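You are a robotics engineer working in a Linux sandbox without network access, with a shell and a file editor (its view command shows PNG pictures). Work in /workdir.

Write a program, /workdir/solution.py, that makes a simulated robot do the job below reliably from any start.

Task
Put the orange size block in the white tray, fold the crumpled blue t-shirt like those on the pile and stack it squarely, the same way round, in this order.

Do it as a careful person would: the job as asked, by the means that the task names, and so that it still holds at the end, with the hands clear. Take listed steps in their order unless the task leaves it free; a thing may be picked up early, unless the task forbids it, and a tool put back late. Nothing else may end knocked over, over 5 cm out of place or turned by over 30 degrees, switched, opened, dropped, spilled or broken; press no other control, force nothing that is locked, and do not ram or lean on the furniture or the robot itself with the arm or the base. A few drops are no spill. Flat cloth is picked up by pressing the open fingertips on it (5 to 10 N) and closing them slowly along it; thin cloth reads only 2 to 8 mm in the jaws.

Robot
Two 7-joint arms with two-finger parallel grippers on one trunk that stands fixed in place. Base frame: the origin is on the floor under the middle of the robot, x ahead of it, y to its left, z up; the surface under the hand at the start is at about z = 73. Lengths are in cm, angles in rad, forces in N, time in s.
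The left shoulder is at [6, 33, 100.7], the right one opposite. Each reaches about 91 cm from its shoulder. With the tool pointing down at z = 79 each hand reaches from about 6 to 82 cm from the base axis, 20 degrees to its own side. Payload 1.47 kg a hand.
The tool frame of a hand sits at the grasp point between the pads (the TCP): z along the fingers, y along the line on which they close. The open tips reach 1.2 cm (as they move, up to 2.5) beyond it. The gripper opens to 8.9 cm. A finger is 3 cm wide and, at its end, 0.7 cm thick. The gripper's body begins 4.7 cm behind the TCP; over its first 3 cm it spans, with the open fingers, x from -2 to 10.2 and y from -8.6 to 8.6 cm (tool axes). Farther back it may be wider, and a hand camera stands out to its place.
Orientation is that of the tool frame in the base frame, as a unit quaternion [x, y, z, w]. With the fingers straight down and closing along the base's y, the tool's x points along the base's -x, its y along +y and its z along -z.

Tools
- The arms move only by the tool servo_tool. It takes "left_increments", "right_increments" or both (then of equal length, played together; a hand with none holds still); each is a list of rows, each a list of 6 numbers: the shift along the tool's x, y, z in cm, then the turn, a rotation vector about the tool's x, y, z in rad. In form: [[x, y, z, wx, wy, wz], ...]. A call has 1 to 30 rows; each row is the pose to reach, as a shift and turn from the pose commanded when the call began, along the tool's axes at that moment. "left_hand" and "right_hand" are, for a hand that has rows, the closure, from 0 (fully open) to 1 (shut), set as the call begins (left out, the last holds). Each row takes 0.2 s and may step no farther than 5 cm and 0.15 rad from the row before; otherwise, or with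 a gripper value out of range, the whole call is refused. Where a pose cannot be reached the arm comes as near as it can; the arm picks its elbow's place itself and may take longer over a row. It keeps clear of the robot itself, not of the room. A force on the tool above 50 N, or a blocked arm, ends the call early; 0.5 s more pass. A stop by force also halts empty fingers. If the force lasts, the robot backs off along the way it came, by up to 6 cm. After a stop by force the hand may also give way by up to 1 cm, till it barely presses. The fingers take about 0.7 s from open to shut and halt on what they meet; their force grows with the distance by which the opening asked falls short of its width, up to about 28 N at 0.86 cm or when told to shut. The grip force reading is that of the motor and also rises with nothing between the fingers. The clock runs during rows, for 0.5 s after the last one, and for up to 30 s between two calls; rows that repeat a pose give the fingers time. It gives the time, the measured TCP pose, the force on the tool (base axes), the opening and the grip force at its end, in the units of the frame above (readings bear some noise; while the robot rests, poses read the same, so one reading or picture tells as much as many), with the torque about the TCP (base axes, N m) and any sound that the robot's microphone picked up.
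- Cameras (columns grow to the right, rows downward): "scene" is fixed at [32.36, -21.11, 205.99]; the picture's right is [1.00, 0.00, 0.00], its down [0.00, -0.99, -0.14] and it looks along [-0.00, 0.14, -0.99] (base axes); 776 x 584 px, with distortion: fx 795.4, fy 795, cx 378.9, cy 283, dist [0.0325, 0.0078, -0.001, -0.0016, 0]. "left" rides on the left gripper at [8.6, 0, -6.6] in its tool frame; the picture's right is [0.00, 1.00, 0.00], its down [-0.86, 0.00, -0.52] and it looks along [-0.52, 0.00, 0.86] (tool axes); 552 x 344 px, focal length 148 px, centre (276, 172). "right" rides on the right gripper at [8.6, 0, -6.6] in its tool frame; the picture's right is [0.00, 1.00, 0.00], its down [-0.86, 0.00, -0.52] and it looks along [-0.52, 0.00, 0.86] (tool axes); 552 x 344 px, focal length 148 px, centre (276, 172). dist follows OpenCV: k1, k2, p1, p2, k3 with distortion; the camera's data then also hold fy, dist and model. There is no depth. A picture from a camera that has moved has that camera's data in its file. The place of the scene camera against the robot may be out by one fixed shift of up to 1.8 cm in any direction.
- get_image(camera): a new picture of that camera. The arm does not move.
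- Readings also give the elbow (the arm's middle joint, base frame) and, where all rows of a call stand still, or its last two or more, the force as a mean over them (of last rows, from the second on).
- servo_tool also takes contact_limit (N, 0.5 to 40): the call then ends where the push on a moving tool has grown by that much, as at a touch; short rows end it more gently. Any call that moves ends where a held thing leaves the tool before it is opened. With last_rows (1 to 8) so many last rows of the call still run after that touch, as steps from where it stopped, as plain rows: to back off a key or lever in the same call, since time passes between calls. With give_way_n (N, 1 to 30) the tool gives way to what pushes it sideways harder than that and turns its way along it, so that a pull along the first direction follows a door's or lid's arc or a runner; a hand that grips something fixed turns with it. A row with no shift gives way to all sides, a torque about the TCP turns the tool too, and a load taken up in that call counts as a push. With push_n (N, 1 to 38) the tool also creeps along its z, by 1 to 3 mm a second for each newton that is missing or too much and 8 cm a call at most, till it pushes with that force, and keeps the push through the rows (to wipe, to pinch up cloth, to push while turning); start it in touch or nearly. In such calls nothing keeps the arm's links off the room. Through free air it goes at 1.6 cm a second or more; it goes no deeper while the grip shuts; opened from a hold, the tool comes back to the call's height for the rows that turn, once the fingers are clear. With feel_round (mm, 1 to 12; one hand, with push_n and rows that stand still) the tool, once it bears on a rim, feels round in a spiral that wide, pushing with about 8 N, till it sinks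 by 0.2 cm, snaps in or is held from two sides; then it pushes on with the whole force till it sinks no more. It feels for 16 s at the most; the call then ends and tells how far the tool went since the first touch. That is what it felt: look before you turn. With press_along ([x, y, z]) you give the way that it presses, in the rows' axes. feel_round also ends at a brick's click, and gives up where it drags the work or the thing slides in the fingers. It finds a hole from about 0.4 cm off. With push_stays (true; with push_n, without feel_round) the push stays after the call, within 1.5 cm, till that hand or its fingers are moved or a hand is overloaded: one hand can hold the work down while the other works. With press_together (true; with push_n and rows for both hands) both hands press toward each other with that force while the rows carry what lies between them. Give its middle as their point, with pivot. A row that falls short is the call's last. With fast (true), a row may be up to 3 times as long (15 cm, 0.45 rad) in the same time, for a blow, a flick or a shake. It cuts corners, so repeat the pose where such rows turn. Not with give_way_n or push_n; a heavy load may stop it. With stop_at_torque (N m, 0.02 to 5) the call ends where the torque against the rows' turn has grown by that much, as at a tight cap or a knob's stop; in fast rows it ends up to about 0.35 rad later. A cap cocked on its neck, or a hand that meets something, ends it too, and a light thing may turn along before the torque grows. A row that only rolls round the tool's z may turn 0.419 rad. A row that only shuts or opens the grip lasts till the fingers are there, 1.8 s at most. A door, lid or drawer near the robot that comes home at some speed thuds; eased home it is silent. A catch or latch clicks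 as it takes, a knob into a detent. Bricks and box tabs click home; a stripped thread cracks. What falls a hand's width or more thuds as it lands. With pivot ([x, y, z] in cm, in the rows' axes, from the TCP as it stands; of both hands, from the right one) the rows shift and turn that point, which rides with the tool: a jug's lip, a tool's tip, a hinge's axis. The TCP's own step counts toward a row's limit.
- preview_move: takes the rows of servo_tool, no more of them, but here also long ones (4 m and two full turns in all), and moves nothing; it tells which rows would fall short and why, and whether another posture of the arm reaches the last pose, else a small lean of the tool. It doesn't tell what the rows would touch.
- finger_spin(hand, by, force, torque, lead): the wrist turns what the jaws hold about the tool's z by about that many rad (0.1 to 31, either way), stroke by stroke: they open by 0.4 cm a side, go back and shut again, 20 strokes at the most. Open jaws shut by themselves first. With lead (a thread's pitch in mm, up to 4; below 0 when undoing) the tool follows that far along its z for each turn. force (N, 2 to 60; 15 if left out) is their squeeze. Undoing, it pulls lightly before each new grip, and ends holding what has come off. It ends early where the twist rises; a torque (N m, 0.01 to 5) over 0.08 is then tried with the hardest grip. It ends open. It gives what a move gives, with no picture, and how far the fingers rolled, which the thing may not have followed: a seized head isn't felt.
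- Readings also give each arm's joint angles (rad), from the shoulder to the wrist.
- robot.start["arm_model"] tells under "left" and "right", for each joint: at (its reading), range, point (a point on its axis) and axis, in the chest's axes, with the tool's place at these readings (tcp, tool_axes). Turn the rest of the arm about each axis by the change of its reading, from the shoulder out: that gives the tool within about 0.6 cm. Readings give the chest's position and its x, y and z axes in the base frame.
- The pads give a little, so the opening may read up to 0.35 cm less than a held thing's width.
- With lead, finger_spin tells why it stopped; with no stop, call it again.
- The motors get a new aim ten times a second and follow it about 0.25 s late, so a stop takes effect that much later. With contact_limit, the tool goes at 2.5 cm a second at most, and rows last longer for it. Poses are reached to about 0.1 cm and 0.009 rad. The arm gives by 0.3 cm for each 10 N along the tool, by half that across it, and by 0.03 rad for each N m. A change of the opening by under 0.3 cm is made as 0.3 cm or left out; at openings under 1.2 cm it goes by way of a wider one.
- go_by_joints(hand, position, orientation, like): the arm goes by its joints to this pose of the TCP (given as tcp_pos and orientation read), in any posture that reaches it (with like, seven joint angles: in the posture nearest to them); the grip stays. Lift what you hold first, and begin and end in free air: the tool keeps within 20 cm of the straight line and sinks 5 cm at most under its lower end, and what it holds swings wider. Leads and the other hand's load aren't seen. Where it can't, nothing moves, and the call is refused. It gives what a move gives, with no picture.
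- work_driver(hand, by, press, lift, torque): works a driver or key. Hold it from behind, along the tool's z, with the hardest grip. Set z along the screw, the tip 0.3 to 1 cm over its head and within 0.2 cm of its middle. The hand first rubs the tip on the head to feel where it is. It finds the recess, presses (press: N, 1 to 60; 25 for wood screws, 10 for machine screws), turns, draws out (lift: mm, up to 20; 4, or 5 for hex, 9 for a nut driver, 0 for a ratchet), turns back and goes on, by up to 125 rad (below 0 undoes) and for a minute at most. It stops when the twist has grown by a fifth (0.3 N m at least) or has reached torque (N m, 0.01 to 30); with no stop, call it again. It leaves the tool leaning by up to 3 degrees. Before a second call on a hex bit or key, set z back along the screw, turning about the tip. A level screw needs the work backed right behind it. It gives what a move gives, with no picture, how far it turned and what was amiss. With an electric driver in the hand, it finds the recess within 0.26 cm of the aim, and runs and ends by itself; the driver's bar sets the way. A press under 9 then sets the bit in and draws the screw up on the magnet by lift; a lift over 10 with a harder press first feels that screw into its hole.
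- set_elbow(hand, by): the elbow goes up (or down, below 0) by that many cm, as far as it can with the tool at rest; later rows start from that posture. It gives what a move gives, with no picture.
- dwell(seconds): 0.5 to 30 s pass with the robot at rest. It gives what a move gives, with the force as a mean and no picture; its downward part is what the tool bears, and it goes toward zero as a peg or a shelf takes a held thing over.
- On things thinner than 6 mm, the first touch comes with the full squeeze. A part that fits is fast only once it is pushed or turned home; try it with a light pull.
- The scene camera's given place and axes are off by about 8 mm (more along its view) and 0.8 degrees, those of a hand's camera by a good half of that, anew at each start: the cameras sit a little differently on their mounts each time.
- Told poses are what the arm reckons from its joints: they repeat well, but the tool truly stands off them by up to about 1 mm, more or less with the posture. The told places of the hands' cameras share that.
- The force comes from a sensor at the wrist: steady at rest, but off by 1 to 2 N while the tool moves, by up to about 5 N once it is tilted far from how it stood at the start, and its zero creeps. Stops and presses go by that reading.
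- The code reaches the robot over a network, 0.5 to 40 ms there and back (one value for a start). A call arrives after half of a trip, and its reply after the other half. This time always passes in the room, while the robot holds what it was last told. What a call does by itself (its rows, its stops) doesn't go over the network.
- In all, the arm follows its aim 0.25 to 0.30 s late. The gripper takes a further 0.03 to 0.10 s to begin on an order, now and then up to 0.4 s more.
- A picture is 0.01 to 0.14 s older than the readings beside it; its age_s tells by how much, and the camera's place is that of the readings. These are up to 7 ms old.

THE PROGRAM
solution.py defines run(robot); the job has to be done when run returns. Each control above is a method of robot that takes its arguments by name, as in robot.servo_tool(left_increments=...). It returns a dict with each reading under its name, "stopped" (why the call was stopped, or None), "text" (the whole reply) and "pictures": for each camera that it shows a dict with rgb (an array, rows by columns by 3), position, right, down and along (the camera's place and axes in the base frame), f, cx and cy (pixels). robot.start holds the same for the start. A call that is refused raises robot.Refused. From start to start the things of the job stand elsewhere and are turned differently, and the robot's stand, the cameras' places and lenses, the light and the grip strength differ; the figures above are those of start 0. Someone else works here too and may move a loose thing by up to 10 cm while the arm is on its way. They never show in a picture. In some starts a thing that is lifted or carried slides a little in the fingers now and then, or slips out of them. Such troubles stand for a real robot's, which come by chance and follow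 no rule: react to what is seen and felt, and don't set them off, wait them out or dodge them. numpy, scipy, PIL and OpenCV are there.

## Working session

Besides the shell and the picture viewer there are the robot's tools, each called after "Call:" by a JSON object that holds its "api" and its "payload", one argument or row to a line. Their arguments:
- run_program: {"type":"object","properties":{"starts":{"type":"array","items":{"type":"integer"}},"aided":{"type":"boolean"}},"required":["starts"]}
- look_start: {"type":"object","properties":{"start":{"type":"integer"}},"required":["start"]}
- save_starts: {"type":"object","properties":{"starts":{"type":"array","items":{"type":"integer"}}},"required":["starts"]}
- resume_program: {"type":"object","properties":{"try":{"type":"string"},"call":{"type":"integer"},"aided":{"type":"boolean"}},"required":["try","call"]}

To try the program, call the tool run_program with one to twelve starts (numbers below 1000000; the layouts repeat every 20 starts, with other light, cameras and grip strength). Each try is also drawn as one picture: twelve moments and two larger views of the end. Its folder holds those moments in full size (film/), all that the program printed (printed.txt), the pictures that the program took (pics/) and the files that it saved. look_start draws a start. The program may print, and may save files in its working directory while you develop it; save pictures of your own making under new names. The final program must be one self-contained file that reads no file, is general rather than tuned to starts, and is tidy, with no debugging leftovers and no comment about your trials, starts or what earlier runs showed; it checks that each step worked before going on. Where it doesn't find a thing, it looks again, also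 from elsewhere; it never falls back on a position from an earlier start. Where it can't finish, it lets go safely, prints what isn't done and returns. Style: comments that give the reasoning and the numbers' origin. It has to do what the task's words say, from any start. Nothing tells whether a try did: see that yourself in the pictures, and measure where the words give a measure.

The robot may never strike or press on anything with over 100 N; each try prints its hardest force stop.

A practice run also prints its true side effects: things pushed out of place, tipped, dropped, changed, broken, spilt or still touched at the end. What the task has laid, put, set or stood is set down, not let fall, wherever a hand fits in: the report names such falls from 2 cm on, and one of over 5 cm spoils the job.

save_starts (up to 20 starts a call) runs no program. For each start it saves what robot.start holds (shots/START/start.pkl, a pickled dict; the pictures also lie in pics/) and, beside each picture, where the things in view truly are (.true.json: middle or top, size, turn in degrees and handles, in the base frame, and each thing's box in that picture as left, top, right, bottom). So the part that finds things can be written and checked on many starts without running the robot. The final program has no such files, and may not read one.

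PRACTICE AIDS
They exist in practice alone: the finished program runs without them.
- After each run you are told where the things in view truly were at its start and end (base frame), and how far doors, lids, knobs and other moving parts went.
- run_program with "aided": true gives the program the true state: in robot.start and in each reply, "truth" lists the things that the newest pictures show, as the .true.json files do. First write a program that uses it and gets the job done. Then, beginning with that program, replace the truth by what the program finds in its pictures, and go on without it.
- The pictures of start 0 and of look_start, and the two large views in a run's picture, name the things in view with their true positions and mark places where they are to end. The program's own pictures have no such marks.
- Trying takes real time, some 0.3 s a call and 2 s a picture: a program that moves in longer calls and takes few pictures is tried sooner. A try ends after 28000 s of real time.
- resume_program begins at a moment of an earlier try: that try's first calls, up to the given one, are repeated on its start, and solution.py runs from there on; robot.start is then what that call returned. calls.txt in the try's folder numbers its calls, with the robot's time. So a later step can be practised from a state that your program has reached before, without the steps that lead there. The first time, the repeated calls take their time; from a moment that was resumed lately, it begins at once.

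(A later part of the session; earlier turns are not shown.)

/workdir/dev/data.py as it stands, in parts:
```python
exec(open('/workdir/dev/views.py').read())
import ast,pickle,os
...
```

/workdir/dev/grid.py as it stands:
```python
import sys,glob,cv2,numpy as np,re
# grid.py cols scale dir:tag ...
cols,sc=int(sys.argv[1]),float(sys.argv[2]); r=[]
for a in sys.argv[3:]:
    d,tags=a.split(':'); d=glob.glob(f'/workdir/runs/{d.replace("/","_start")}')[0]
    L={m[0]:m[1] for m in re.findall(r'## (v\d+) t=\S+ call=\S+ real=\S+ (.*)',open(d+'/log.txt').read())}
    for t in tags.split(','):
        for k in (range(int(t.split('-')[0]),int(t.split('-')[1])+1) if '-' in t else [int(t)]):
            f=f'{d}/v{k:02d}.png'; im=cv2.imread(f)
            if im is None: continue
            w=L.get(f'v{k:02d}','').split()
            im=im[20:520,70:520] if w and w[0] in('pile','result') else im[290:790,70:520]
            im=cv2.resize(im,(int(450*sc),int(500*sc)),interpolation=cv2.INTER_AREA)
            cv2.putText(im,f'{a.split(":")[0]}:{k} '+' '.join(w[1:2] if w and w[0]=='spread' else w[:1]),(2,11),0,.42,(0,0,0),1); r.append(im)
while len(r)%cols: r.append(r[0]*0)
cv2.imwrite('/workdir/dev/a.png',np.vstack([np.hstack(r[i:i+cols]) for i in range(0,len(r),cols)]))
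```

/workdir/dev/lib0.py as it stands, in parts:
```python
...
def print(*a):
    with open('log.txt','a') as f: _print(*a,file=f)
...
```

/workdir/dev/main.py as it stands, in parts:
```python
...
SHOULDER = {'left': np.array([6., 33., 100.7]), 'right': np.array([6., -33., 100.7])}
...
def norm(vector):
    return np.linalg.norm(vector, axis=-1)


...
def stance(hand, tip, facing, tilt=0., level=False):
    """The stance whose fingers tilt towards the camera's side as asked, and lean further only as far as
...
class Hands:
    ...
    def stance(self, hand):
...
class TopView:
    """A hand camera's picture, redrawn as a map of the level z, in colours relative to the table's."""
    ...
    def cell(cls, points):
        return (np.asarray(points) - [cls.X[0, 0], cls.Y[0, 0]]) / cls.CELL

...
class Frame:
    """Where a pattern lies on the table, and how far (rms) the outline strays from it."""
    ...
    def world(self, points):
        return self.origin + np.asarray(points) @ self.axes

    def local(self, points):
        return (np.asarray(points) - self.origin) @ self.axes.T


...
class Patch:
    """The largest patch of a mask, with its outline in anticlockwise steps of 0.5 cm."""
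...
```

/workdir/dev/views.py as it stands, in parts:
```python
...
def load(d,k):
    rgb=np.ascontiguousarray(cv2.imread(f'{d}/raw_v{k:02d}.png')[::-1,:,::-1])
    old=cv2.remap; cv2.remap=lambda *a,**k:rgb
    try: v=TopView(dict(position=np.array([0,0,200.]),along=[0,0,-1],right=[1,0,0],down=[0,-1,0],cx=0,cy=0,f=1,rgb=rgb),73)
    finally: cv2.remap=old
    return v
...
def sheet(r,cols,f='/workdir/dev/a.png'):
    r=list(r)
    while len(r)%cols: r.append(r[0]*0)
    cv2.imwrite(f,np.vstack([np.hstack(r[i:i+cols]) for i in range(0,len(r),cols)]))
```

View /workdir/dev/b.png

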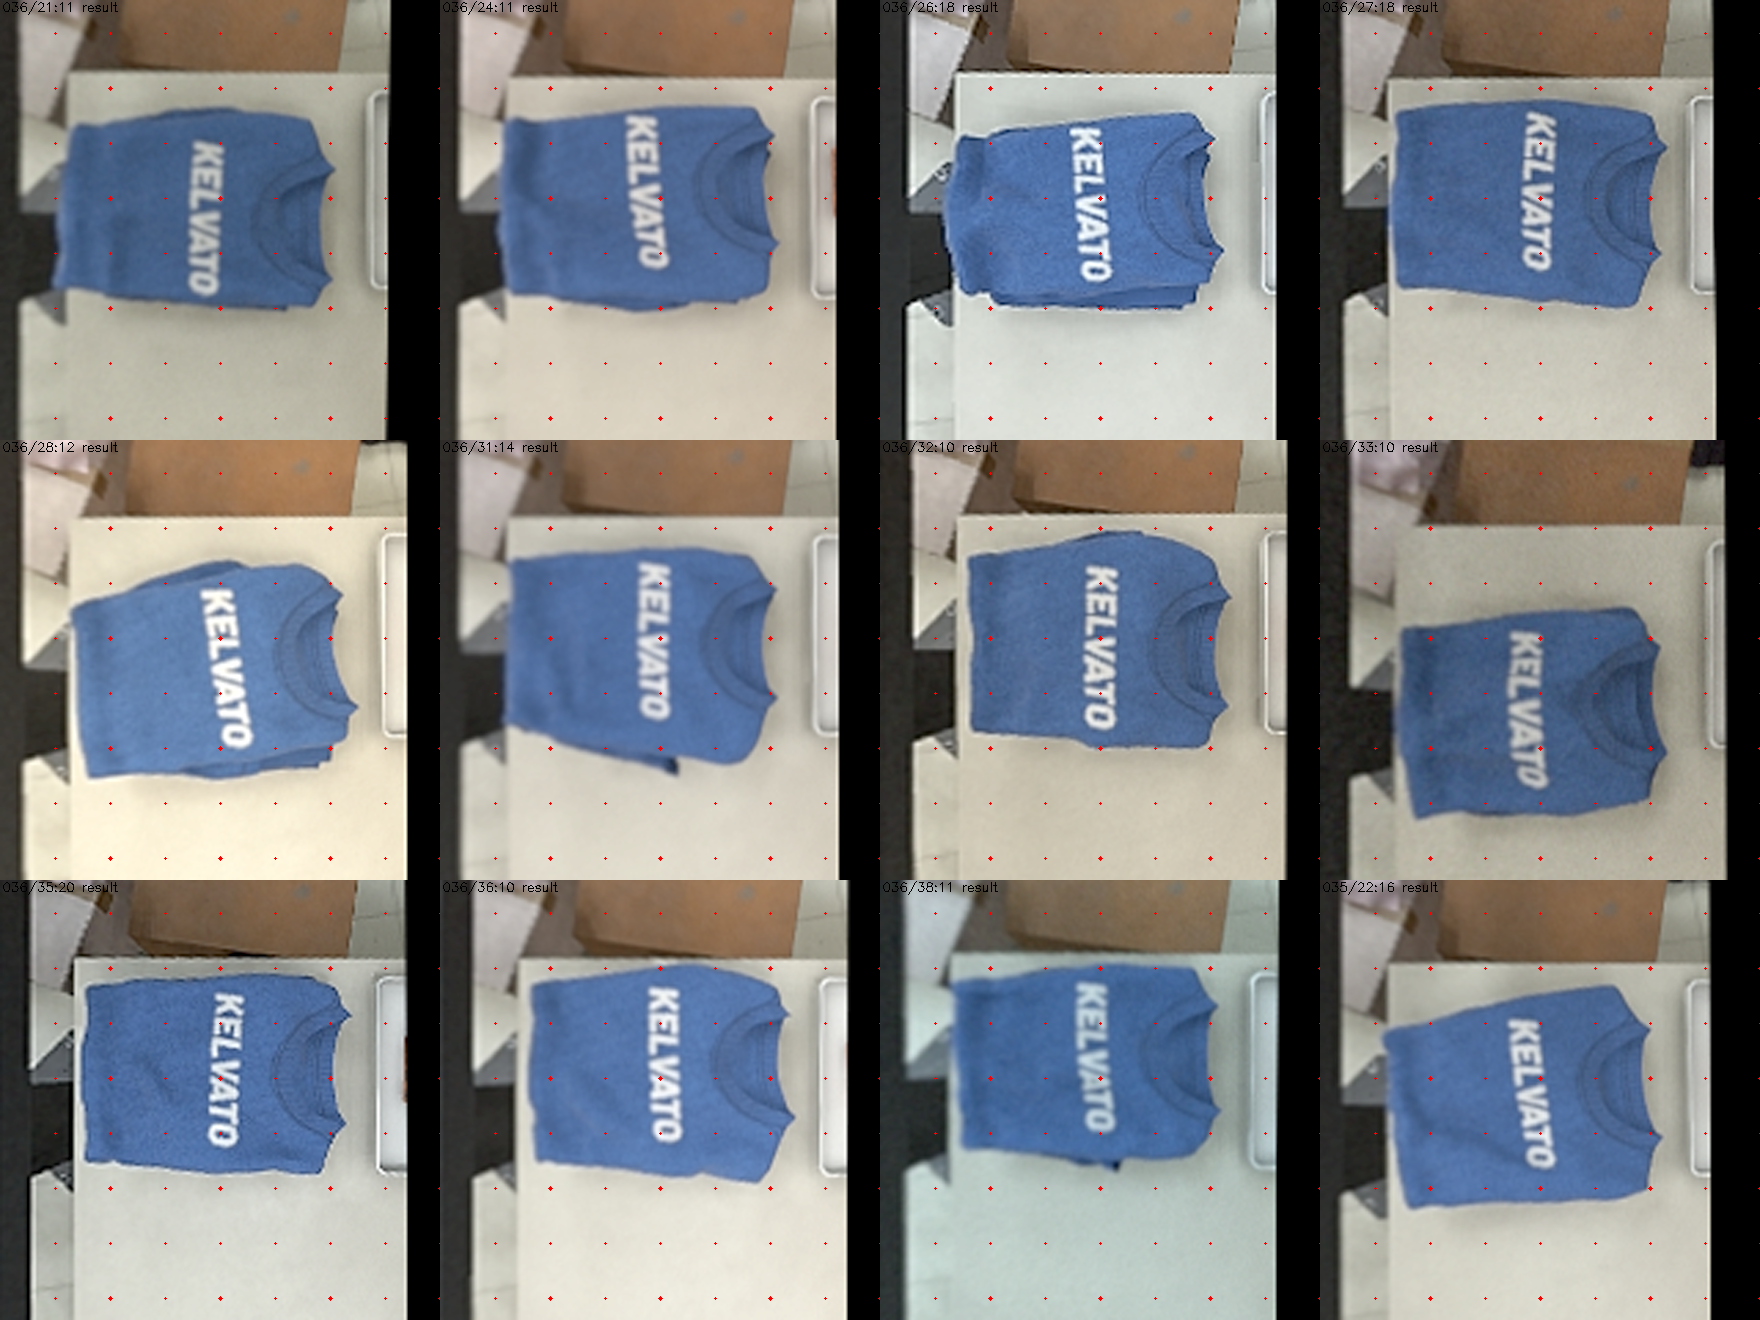

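View /workdir/dev/a.png

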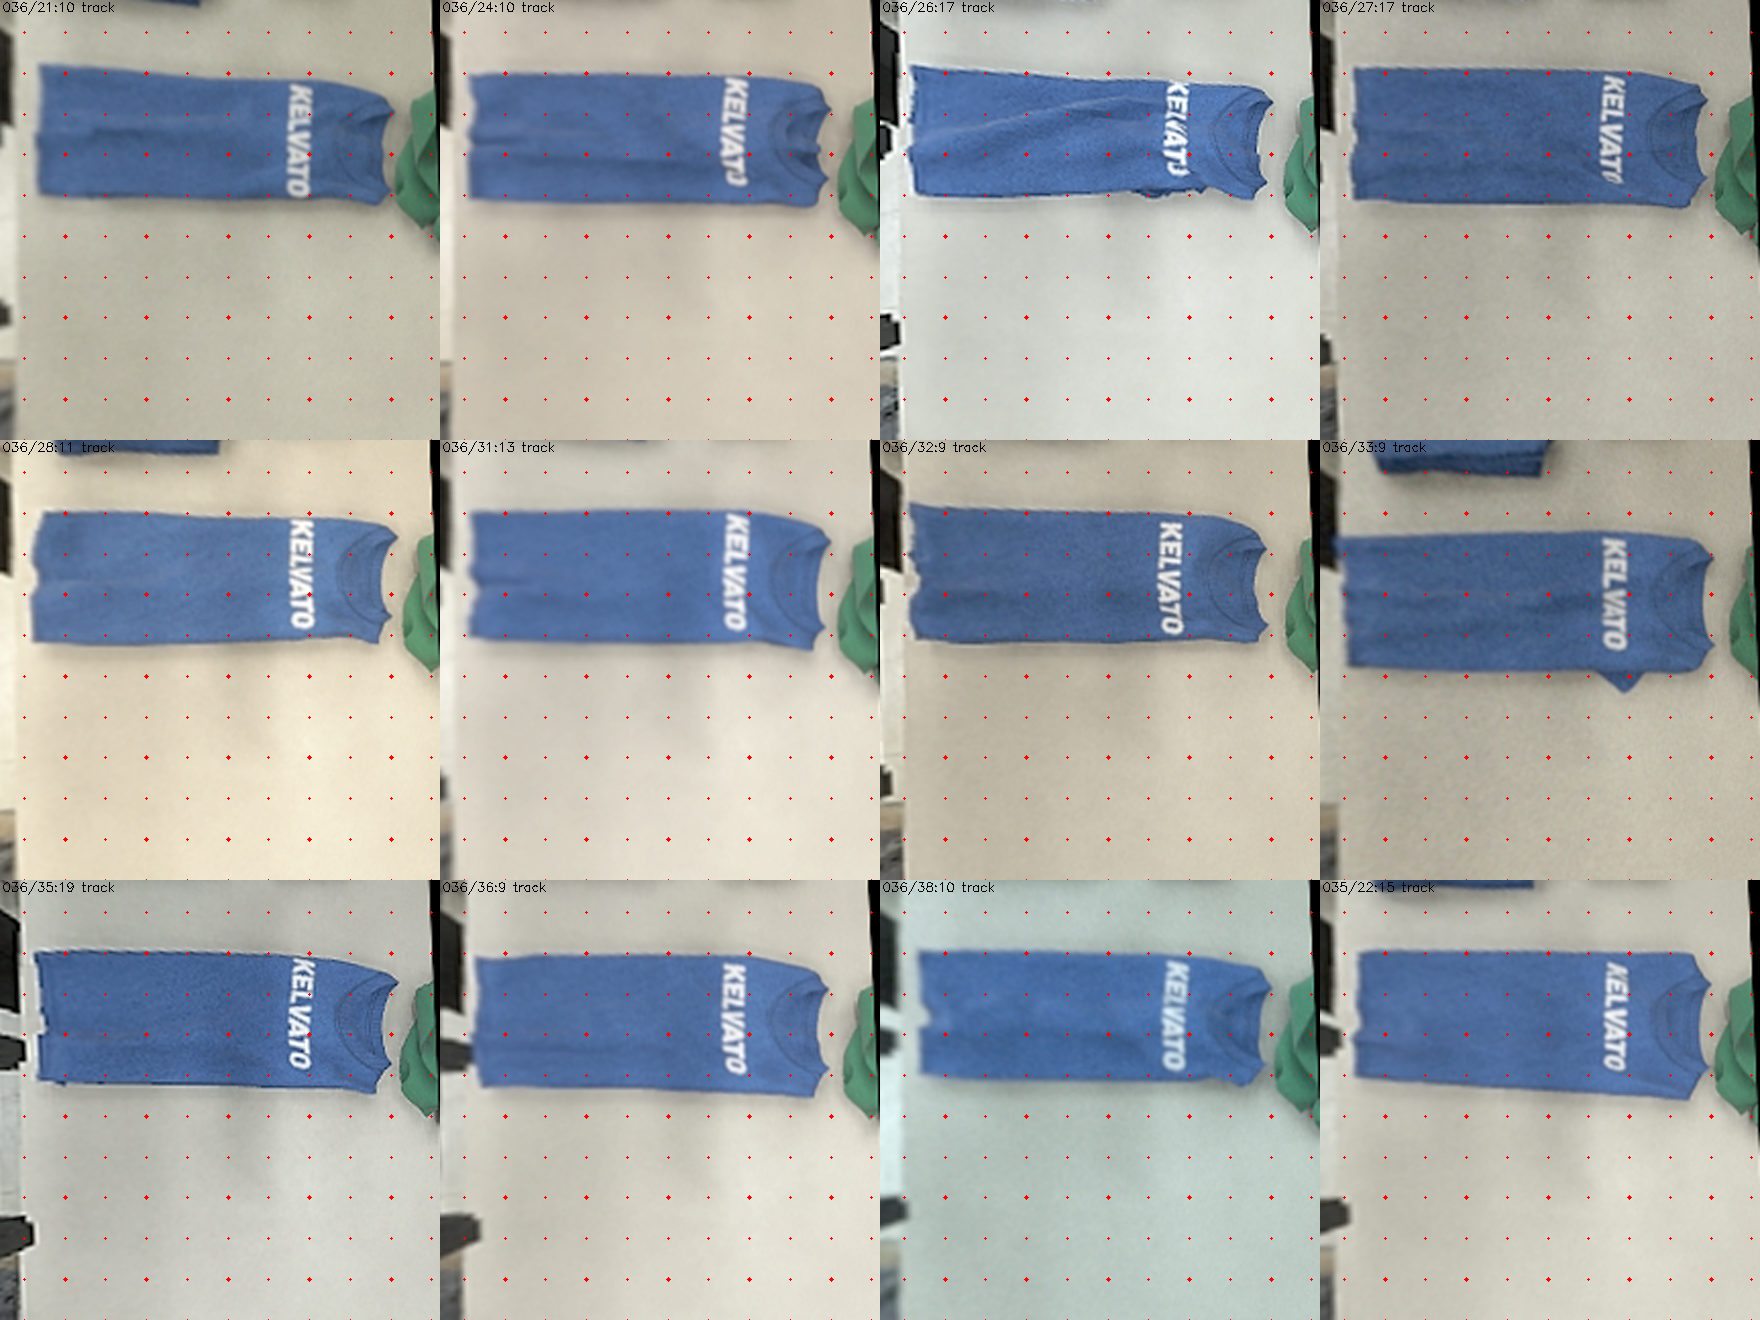

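```bash
cd /workdir; python3 dev/grid.py 10 0.40 036/39:1-21 036/35:1-15 036/27:3-13 036/26:3-13; grep -n -B3 -A3 "arm was" runs/036_start39/log.txt | cut -c1-420; grep -n -B2 "cannot reach" runs/036_start39/log.txt | cut -c1-300
```

```text
140-  125 271.1 servo n=14 L [38.07, 28.08, 103.37] F=[-0.4, -0.1, 0.1] g=3.96 j=[0.4, -0.5, -0.2, 2.3, -0.1, 1.3, 0.1] R [52.1, -31.03, 113.11] F=[0.4, -0.4, -0.1] g=3.96 j=[0.4, -0.0, -0.4, 1.6, -0.0, 1.6, 0.0]  
141-    truth {'own_corners': [[54.4, -50.8, 73.2], [68.1, -47.3, 73.2], [47.5, -25.5, 73.3], [48.6, -17.9, 73.4]], 'neck': [67.0, -11.3, 73.2], 'lies_open': 0.47, 'top_z': 76.7}
142-## v15 t=271 call=126 real=2459 spread lay_from_hem pose False ends 42.6 area 650
143:  127 275.8 servo n=22 L [61.61, -6.76, 87.43] F=[-0.5, 0.9, -1.0] g=3.48 j=[0.7, 0.7, 0.0, 1.4, -0.5, 0.9, -1.4] R [49.77, -20.46, 88.75] F=[-0.5, 0.0, -1.2] g=3.48 j=[0.5, 0.1, -0.2, 2.2, 0.0, 0.9, -0.1] STOP stopped in row 19 (left hand): the arm was blocked (arm near the other arm); the commanded pose is now the measured one TEXT time_s: 275.8|left_tcp_pos: [61.61, -6.76, 87.43]|left_orientation: [-0.353, 0.9
144:##  t=276 call=127 real=2469 SETBACK stopped in row 19 (left hand): the arm was blocked (arm near the other arm); the commanded pose is now the measured one
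145-  128 277.5 servo n=1 L [61.64, -6.75, 87.69] F=[0.2, -0.2, 1.4] g=3.96 j=[0.7, 0.7, 0.0, 1.4, -0.5, 0.9, -1.4] R [49.83, -20.41, 88.86] F=[0.0, -0.4, -0.4] g=3.96 j=[0.5, 0.1, -0.2, 2.2, 0.0, 0.9, -0.1]  
146-  129 281.7 servo n=18 L [37.88, 27.97, 103.65] F=[-0.2, -0.1, -0.1] g=3.96 j=[0.4, -0.5, -0.2, 2.3, -0.1, 1.3, 0.1] R [52.01, -31.0, 112.98] F=[0.2, -0.5, -0.4] g=3.96 j=[0.4, -0.0, -0.3, 1.6, -0.0, 1.6, 0.0]  
147-  130 282.5 go_by n=0 L [38.0, 28.07, 103.52] F=[-0.3, 0.0, 0.2] g=3.96 j=[0.5, -0.6, -0.2, 2.3, -0.1, 1.3, 0.1]  
58-    truth {'own_corners': [[57.4, -48.2, 73.2], [65.3, -39.2, 75.1], [40.5, -26.9, 73.1], [54.3, -13.6, 74.8]], 'neck': [60.4, -11.5, 73.2], 'lies_open': 0.48, 'top_z': 77.9}
59-## v05 t=124 call=57 real=1190 spread stretch 1 pose True ends 40.1 area 654
60:##  t=124 call=57 real=1190 SETBACK the left hand cannot reach there
--
64-    truth {'own_corners': [[57.4, -48.2, 73.2], [65.3, -39.2, 75.1], [40.5, -26.9, 73.1], [54.3, -13.6, 74.8]], 'neck': [60.4, -11.5, 73.2], 'lies_open': 0.48, 'top_z': 77.9}
65-## v06 t=127 call=61 real=1195 spread stretch 1 pose True ends 40.2 area 653
66:##  t=127 call=61 real=1195 SETBACK the left hand cannot reach there
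--
100-    truth {'own_corners': [[47.1, -51.2, 73.2], [65.9, -47.7, 73.6], [59.0, -12.0, 73.7], [43.6, -20.8, 73.7]], 'neck': [60.8, -10.9, 73.2], 'lies_open': 0.64, 'top_z': 76.5}
101-## v10 t=203 call=92 real=1959 spread stretch -1 pose True ends 45.9 area 907
102:##  t=203 call=92 real=1959 SETBACK the left hand cannot reach there
--
106-    truth {'own_corners': [[47.1, -51.2, 73.2], [65.9, -47.7, 73.6], [59.0, -12.0, 73.7], [43.6, -20.8, 73.7]], 'neck': [60.8, -10.9, 73.2], 'lies_open': 0.64, 'top_z': 76.5}
107-## v11 t=207 call=96 real=1966 spread stretch -1 pose True ends 45.8 area 908
108:##  t=207 call=96 real=1966 SETBACK the left hand cannot reach there
```

View /workdir/dev/a.png

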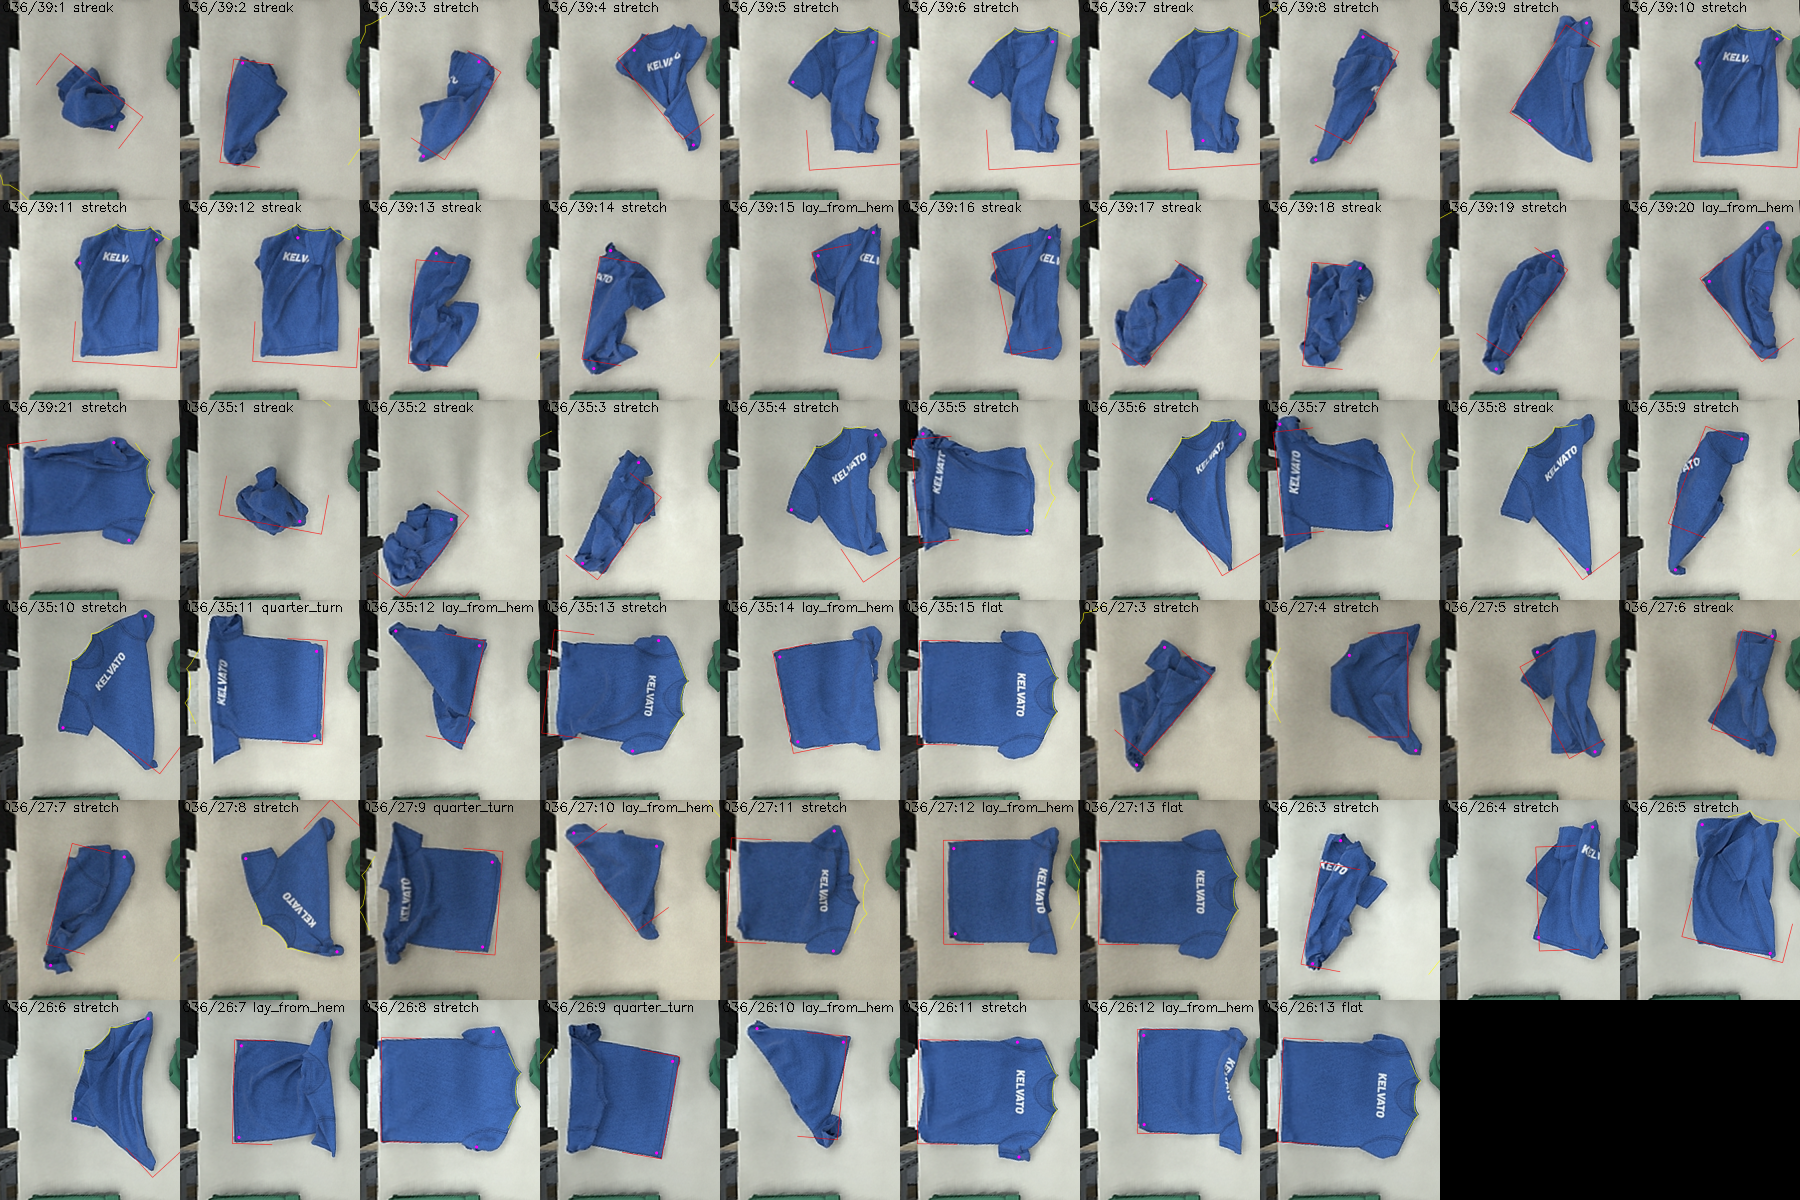

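```bash
cd /workdir; for s in 21 24 26 27 28 31 32 33 35 36 38; do grep -B1 " result " runs/036_start$s/log.txt | head -1 | sed 's/.*lies_open/lies_open/'; done; python3 -c "
import cv2
im=cv2.imread('runs/036_start36/film.png'); print(im.shape)"
```

```text
lies_open': 0.28, 'top_z': 80.9}
lies_open': 0.28, 'top_z': 81.2}
lies_open': 0.24, 'top_z': 82.0}
lies_open': 0.29, 'top_z': 81.5}
lies_open': 0.28, 'top_z': 80.8}
lies_open': 0.3, 'top_z': 81.1}
lies_open': 0.28, 'top_z': 81.6}
lies_open': 0.25, 'top_z': 82.0}
lies_open': 0.28, 'top_z': 81.0}
lies_open': 0.29, 'top_z': 81.0}
lies_open': 0.29, 'top_z': 81.1}
(1000, 1280, 3)
```

View /workdir/runs/036_start36/film.png

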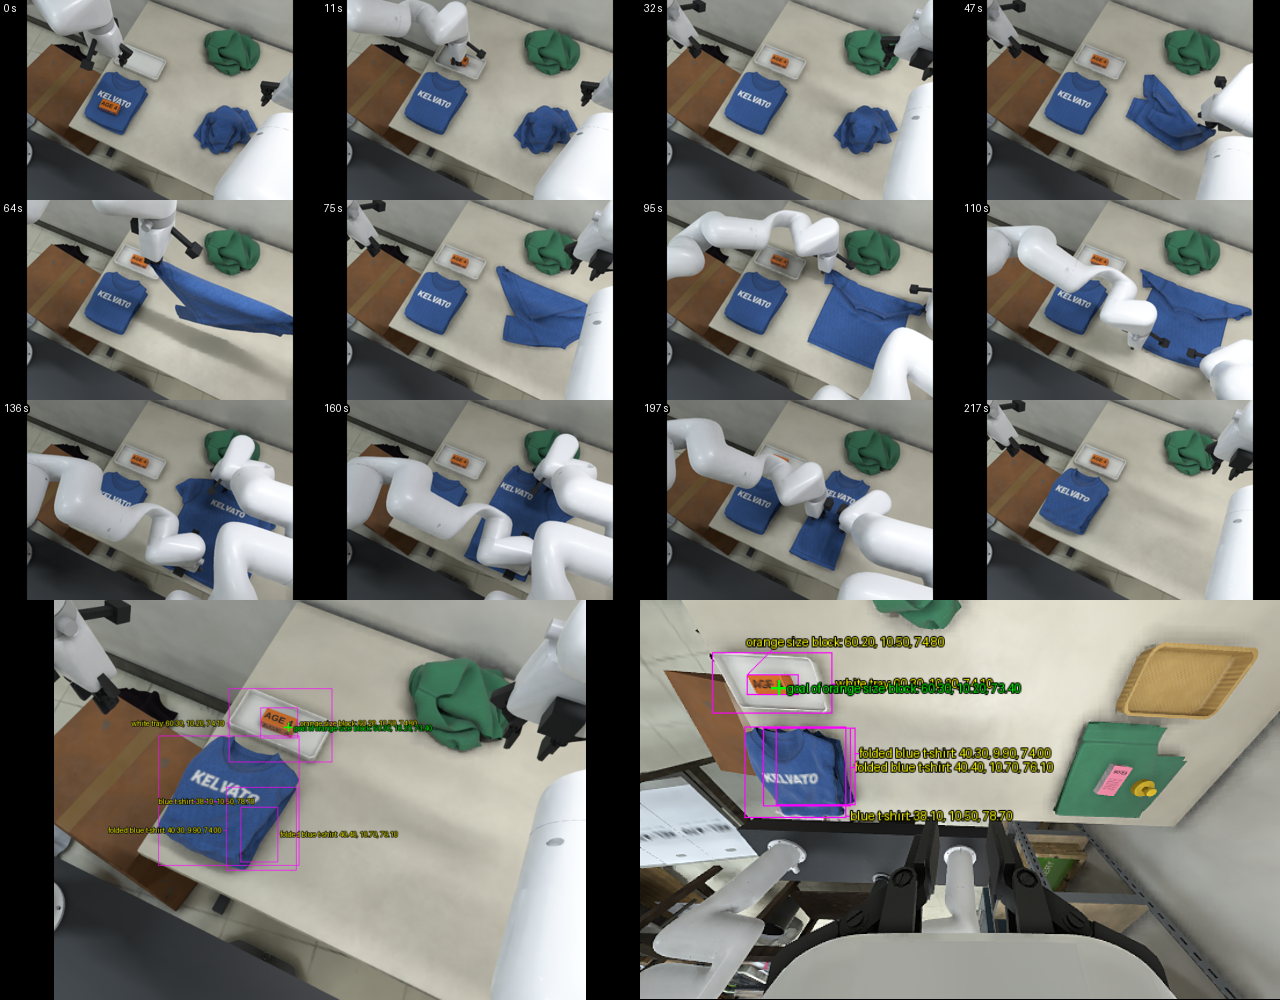

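```bash
cd /workdir; cat > /tmp/s.py <<'EOF'
exec(open('/workdir/dev/views.py').read())
import ast
R=[]
for d in sorted(glob.glob('/workdir/runs/03[356]_start*')):
    L=open(d+'/log.txt').read().split('\n')
    for i,l in enumerate(L):
        if l.startswith('## v') and ' result ' in l:
            k=int(l[4:6]); pl=[x for x in L[:i] if ' pile [' in x][-1]
            o=ast.literal_eval(pl[pl.index('['):pl.index(']')+1]); a=float(pl[pl.index(']')+1:].split()[0])
            f=Frame(o,a); v=load(d,k); p=Patch(v.cloth&(v.Y>f.world([12,0])[1]-22),'p',300)
            q=f.local(p.points); ol=f.local(p.outline)
            st=[(s*ol[:,1]).max()-np.percentile(s*q[:,1],96) for s in(-1,1)]
            t=ast.literal_eval(L[i-1].split('truth ')[1]) if 'truth' in L[i-1] else None
            im=cv2.imread(f'{d}/raw_v{k:02d}.png'); c=TopView.cell(f.world([12,0])).astype(int); im=im[440-c[1]-64:440-c[1]+64,c[0]-64:c[0]+64]
            im=cv2.resize(im,(230,230),interpolation=cv2.INTER_CUBIC); im=np.clip((im/255.)**.75*255,0,255).astype(np.uint8)
            cv2.putText(im,f"{d[-11:].replace('_start','/')} {st[0]:.1f} {st[1]:.1f} w{np.ptp(ol[:,1]):.1f}",(2,11),0,.42,(0,0,255),1)
            R.append((max(st),im))
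sheet([r[1] for r in sorted(R,key=lambda r:r[0])],8)
for x,y in [(67,-15),(69,-14),(62,-14),(58,-14.5),(64,-12),(66,-10),(62,-20)]:
    p=np.array([x,y]); o=[]
    for turn in (-150,-160,-170,-180,-190,-200):
        try: s=stance('left',[x,y,73.7],turn,level=True); o.append(f'{np.degrees(norm(s[4:])):.0f}')
        except Setback: o.append('--')
    print(x,y,round(norm(p-SHOULDER['left'][:2]),1),o)
EOF
python3 /tmp/s.py; grep -h -A3 "lay_from_hem" runs/03[56]*/log.txt | grep "push_n" | awk '{print $0}' | grep -o "L \[[^]]*\]" | sort | uniq | awk -F'[][,]' '$2>50' | head -40
```

```text
67 -15 77.6 ['--', '--', '--', '26', '22', '20']
69 -14 78.6 ['--', '--', '--', '28', '24', '22']
62 -14 73.1 ['--', '18', '14', '12', '10', '10']
58 -14.5 70.4 ['8', '4', '4', '4', '4', '2']
64 -12 73.4 ['30', '18', '14', '12', '10', '10']
66 -10 73.8 ['30', '18', '14', '12', '12', '10']
62 -20 77.1 ['--', '--', '--', '26', '22', '20']
L [55.15, -16.01, 75.61]
L [55.22, -16.13, 75.57]
L [55.84, -16.3, 75.68]
L [55.89, -16.43, 75.75]
L [56.01, -15.78, 75.68]
L [56.05, -15.81, 75.66]
L [56.37, -16.35, 75.73]
L [56.47, -16.48, 75.84]
L [56.49, -16.4, 75.8]
L [56.53, -16.49, 75.85]
L [56.93, -15.79, 75.72]
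L [56.95, -15.9, 75.67]
L [57.31, -14.8, 75.7]
L [57.36, -14.49, 75.7]
L [57.36, -14.87, 75.67]
L [57.38, -14.6, 75.66]
L [57.46, -15.92, 75.74]
L [57.53, -15.98, 75.73]
L [58.46, -15.39, 75.83]
L [58.51, -15.5, 75.74]
L [59.06, -17.35, 75.95]
L [59.19, -17.35, 75.97]
L [63.14, -8.18, 76.08]
L [63.15, -8.2, 76.01]
L [63.78, -10.02, 75.99]
L [63.9, -10.09, 76.03]
L [64.04, -10.12, 75.96]
L [64.07, -9.97, 75.98]
L [64.66, -10.1, 75.82]
L [64.7, -9.9, 75.81]
```

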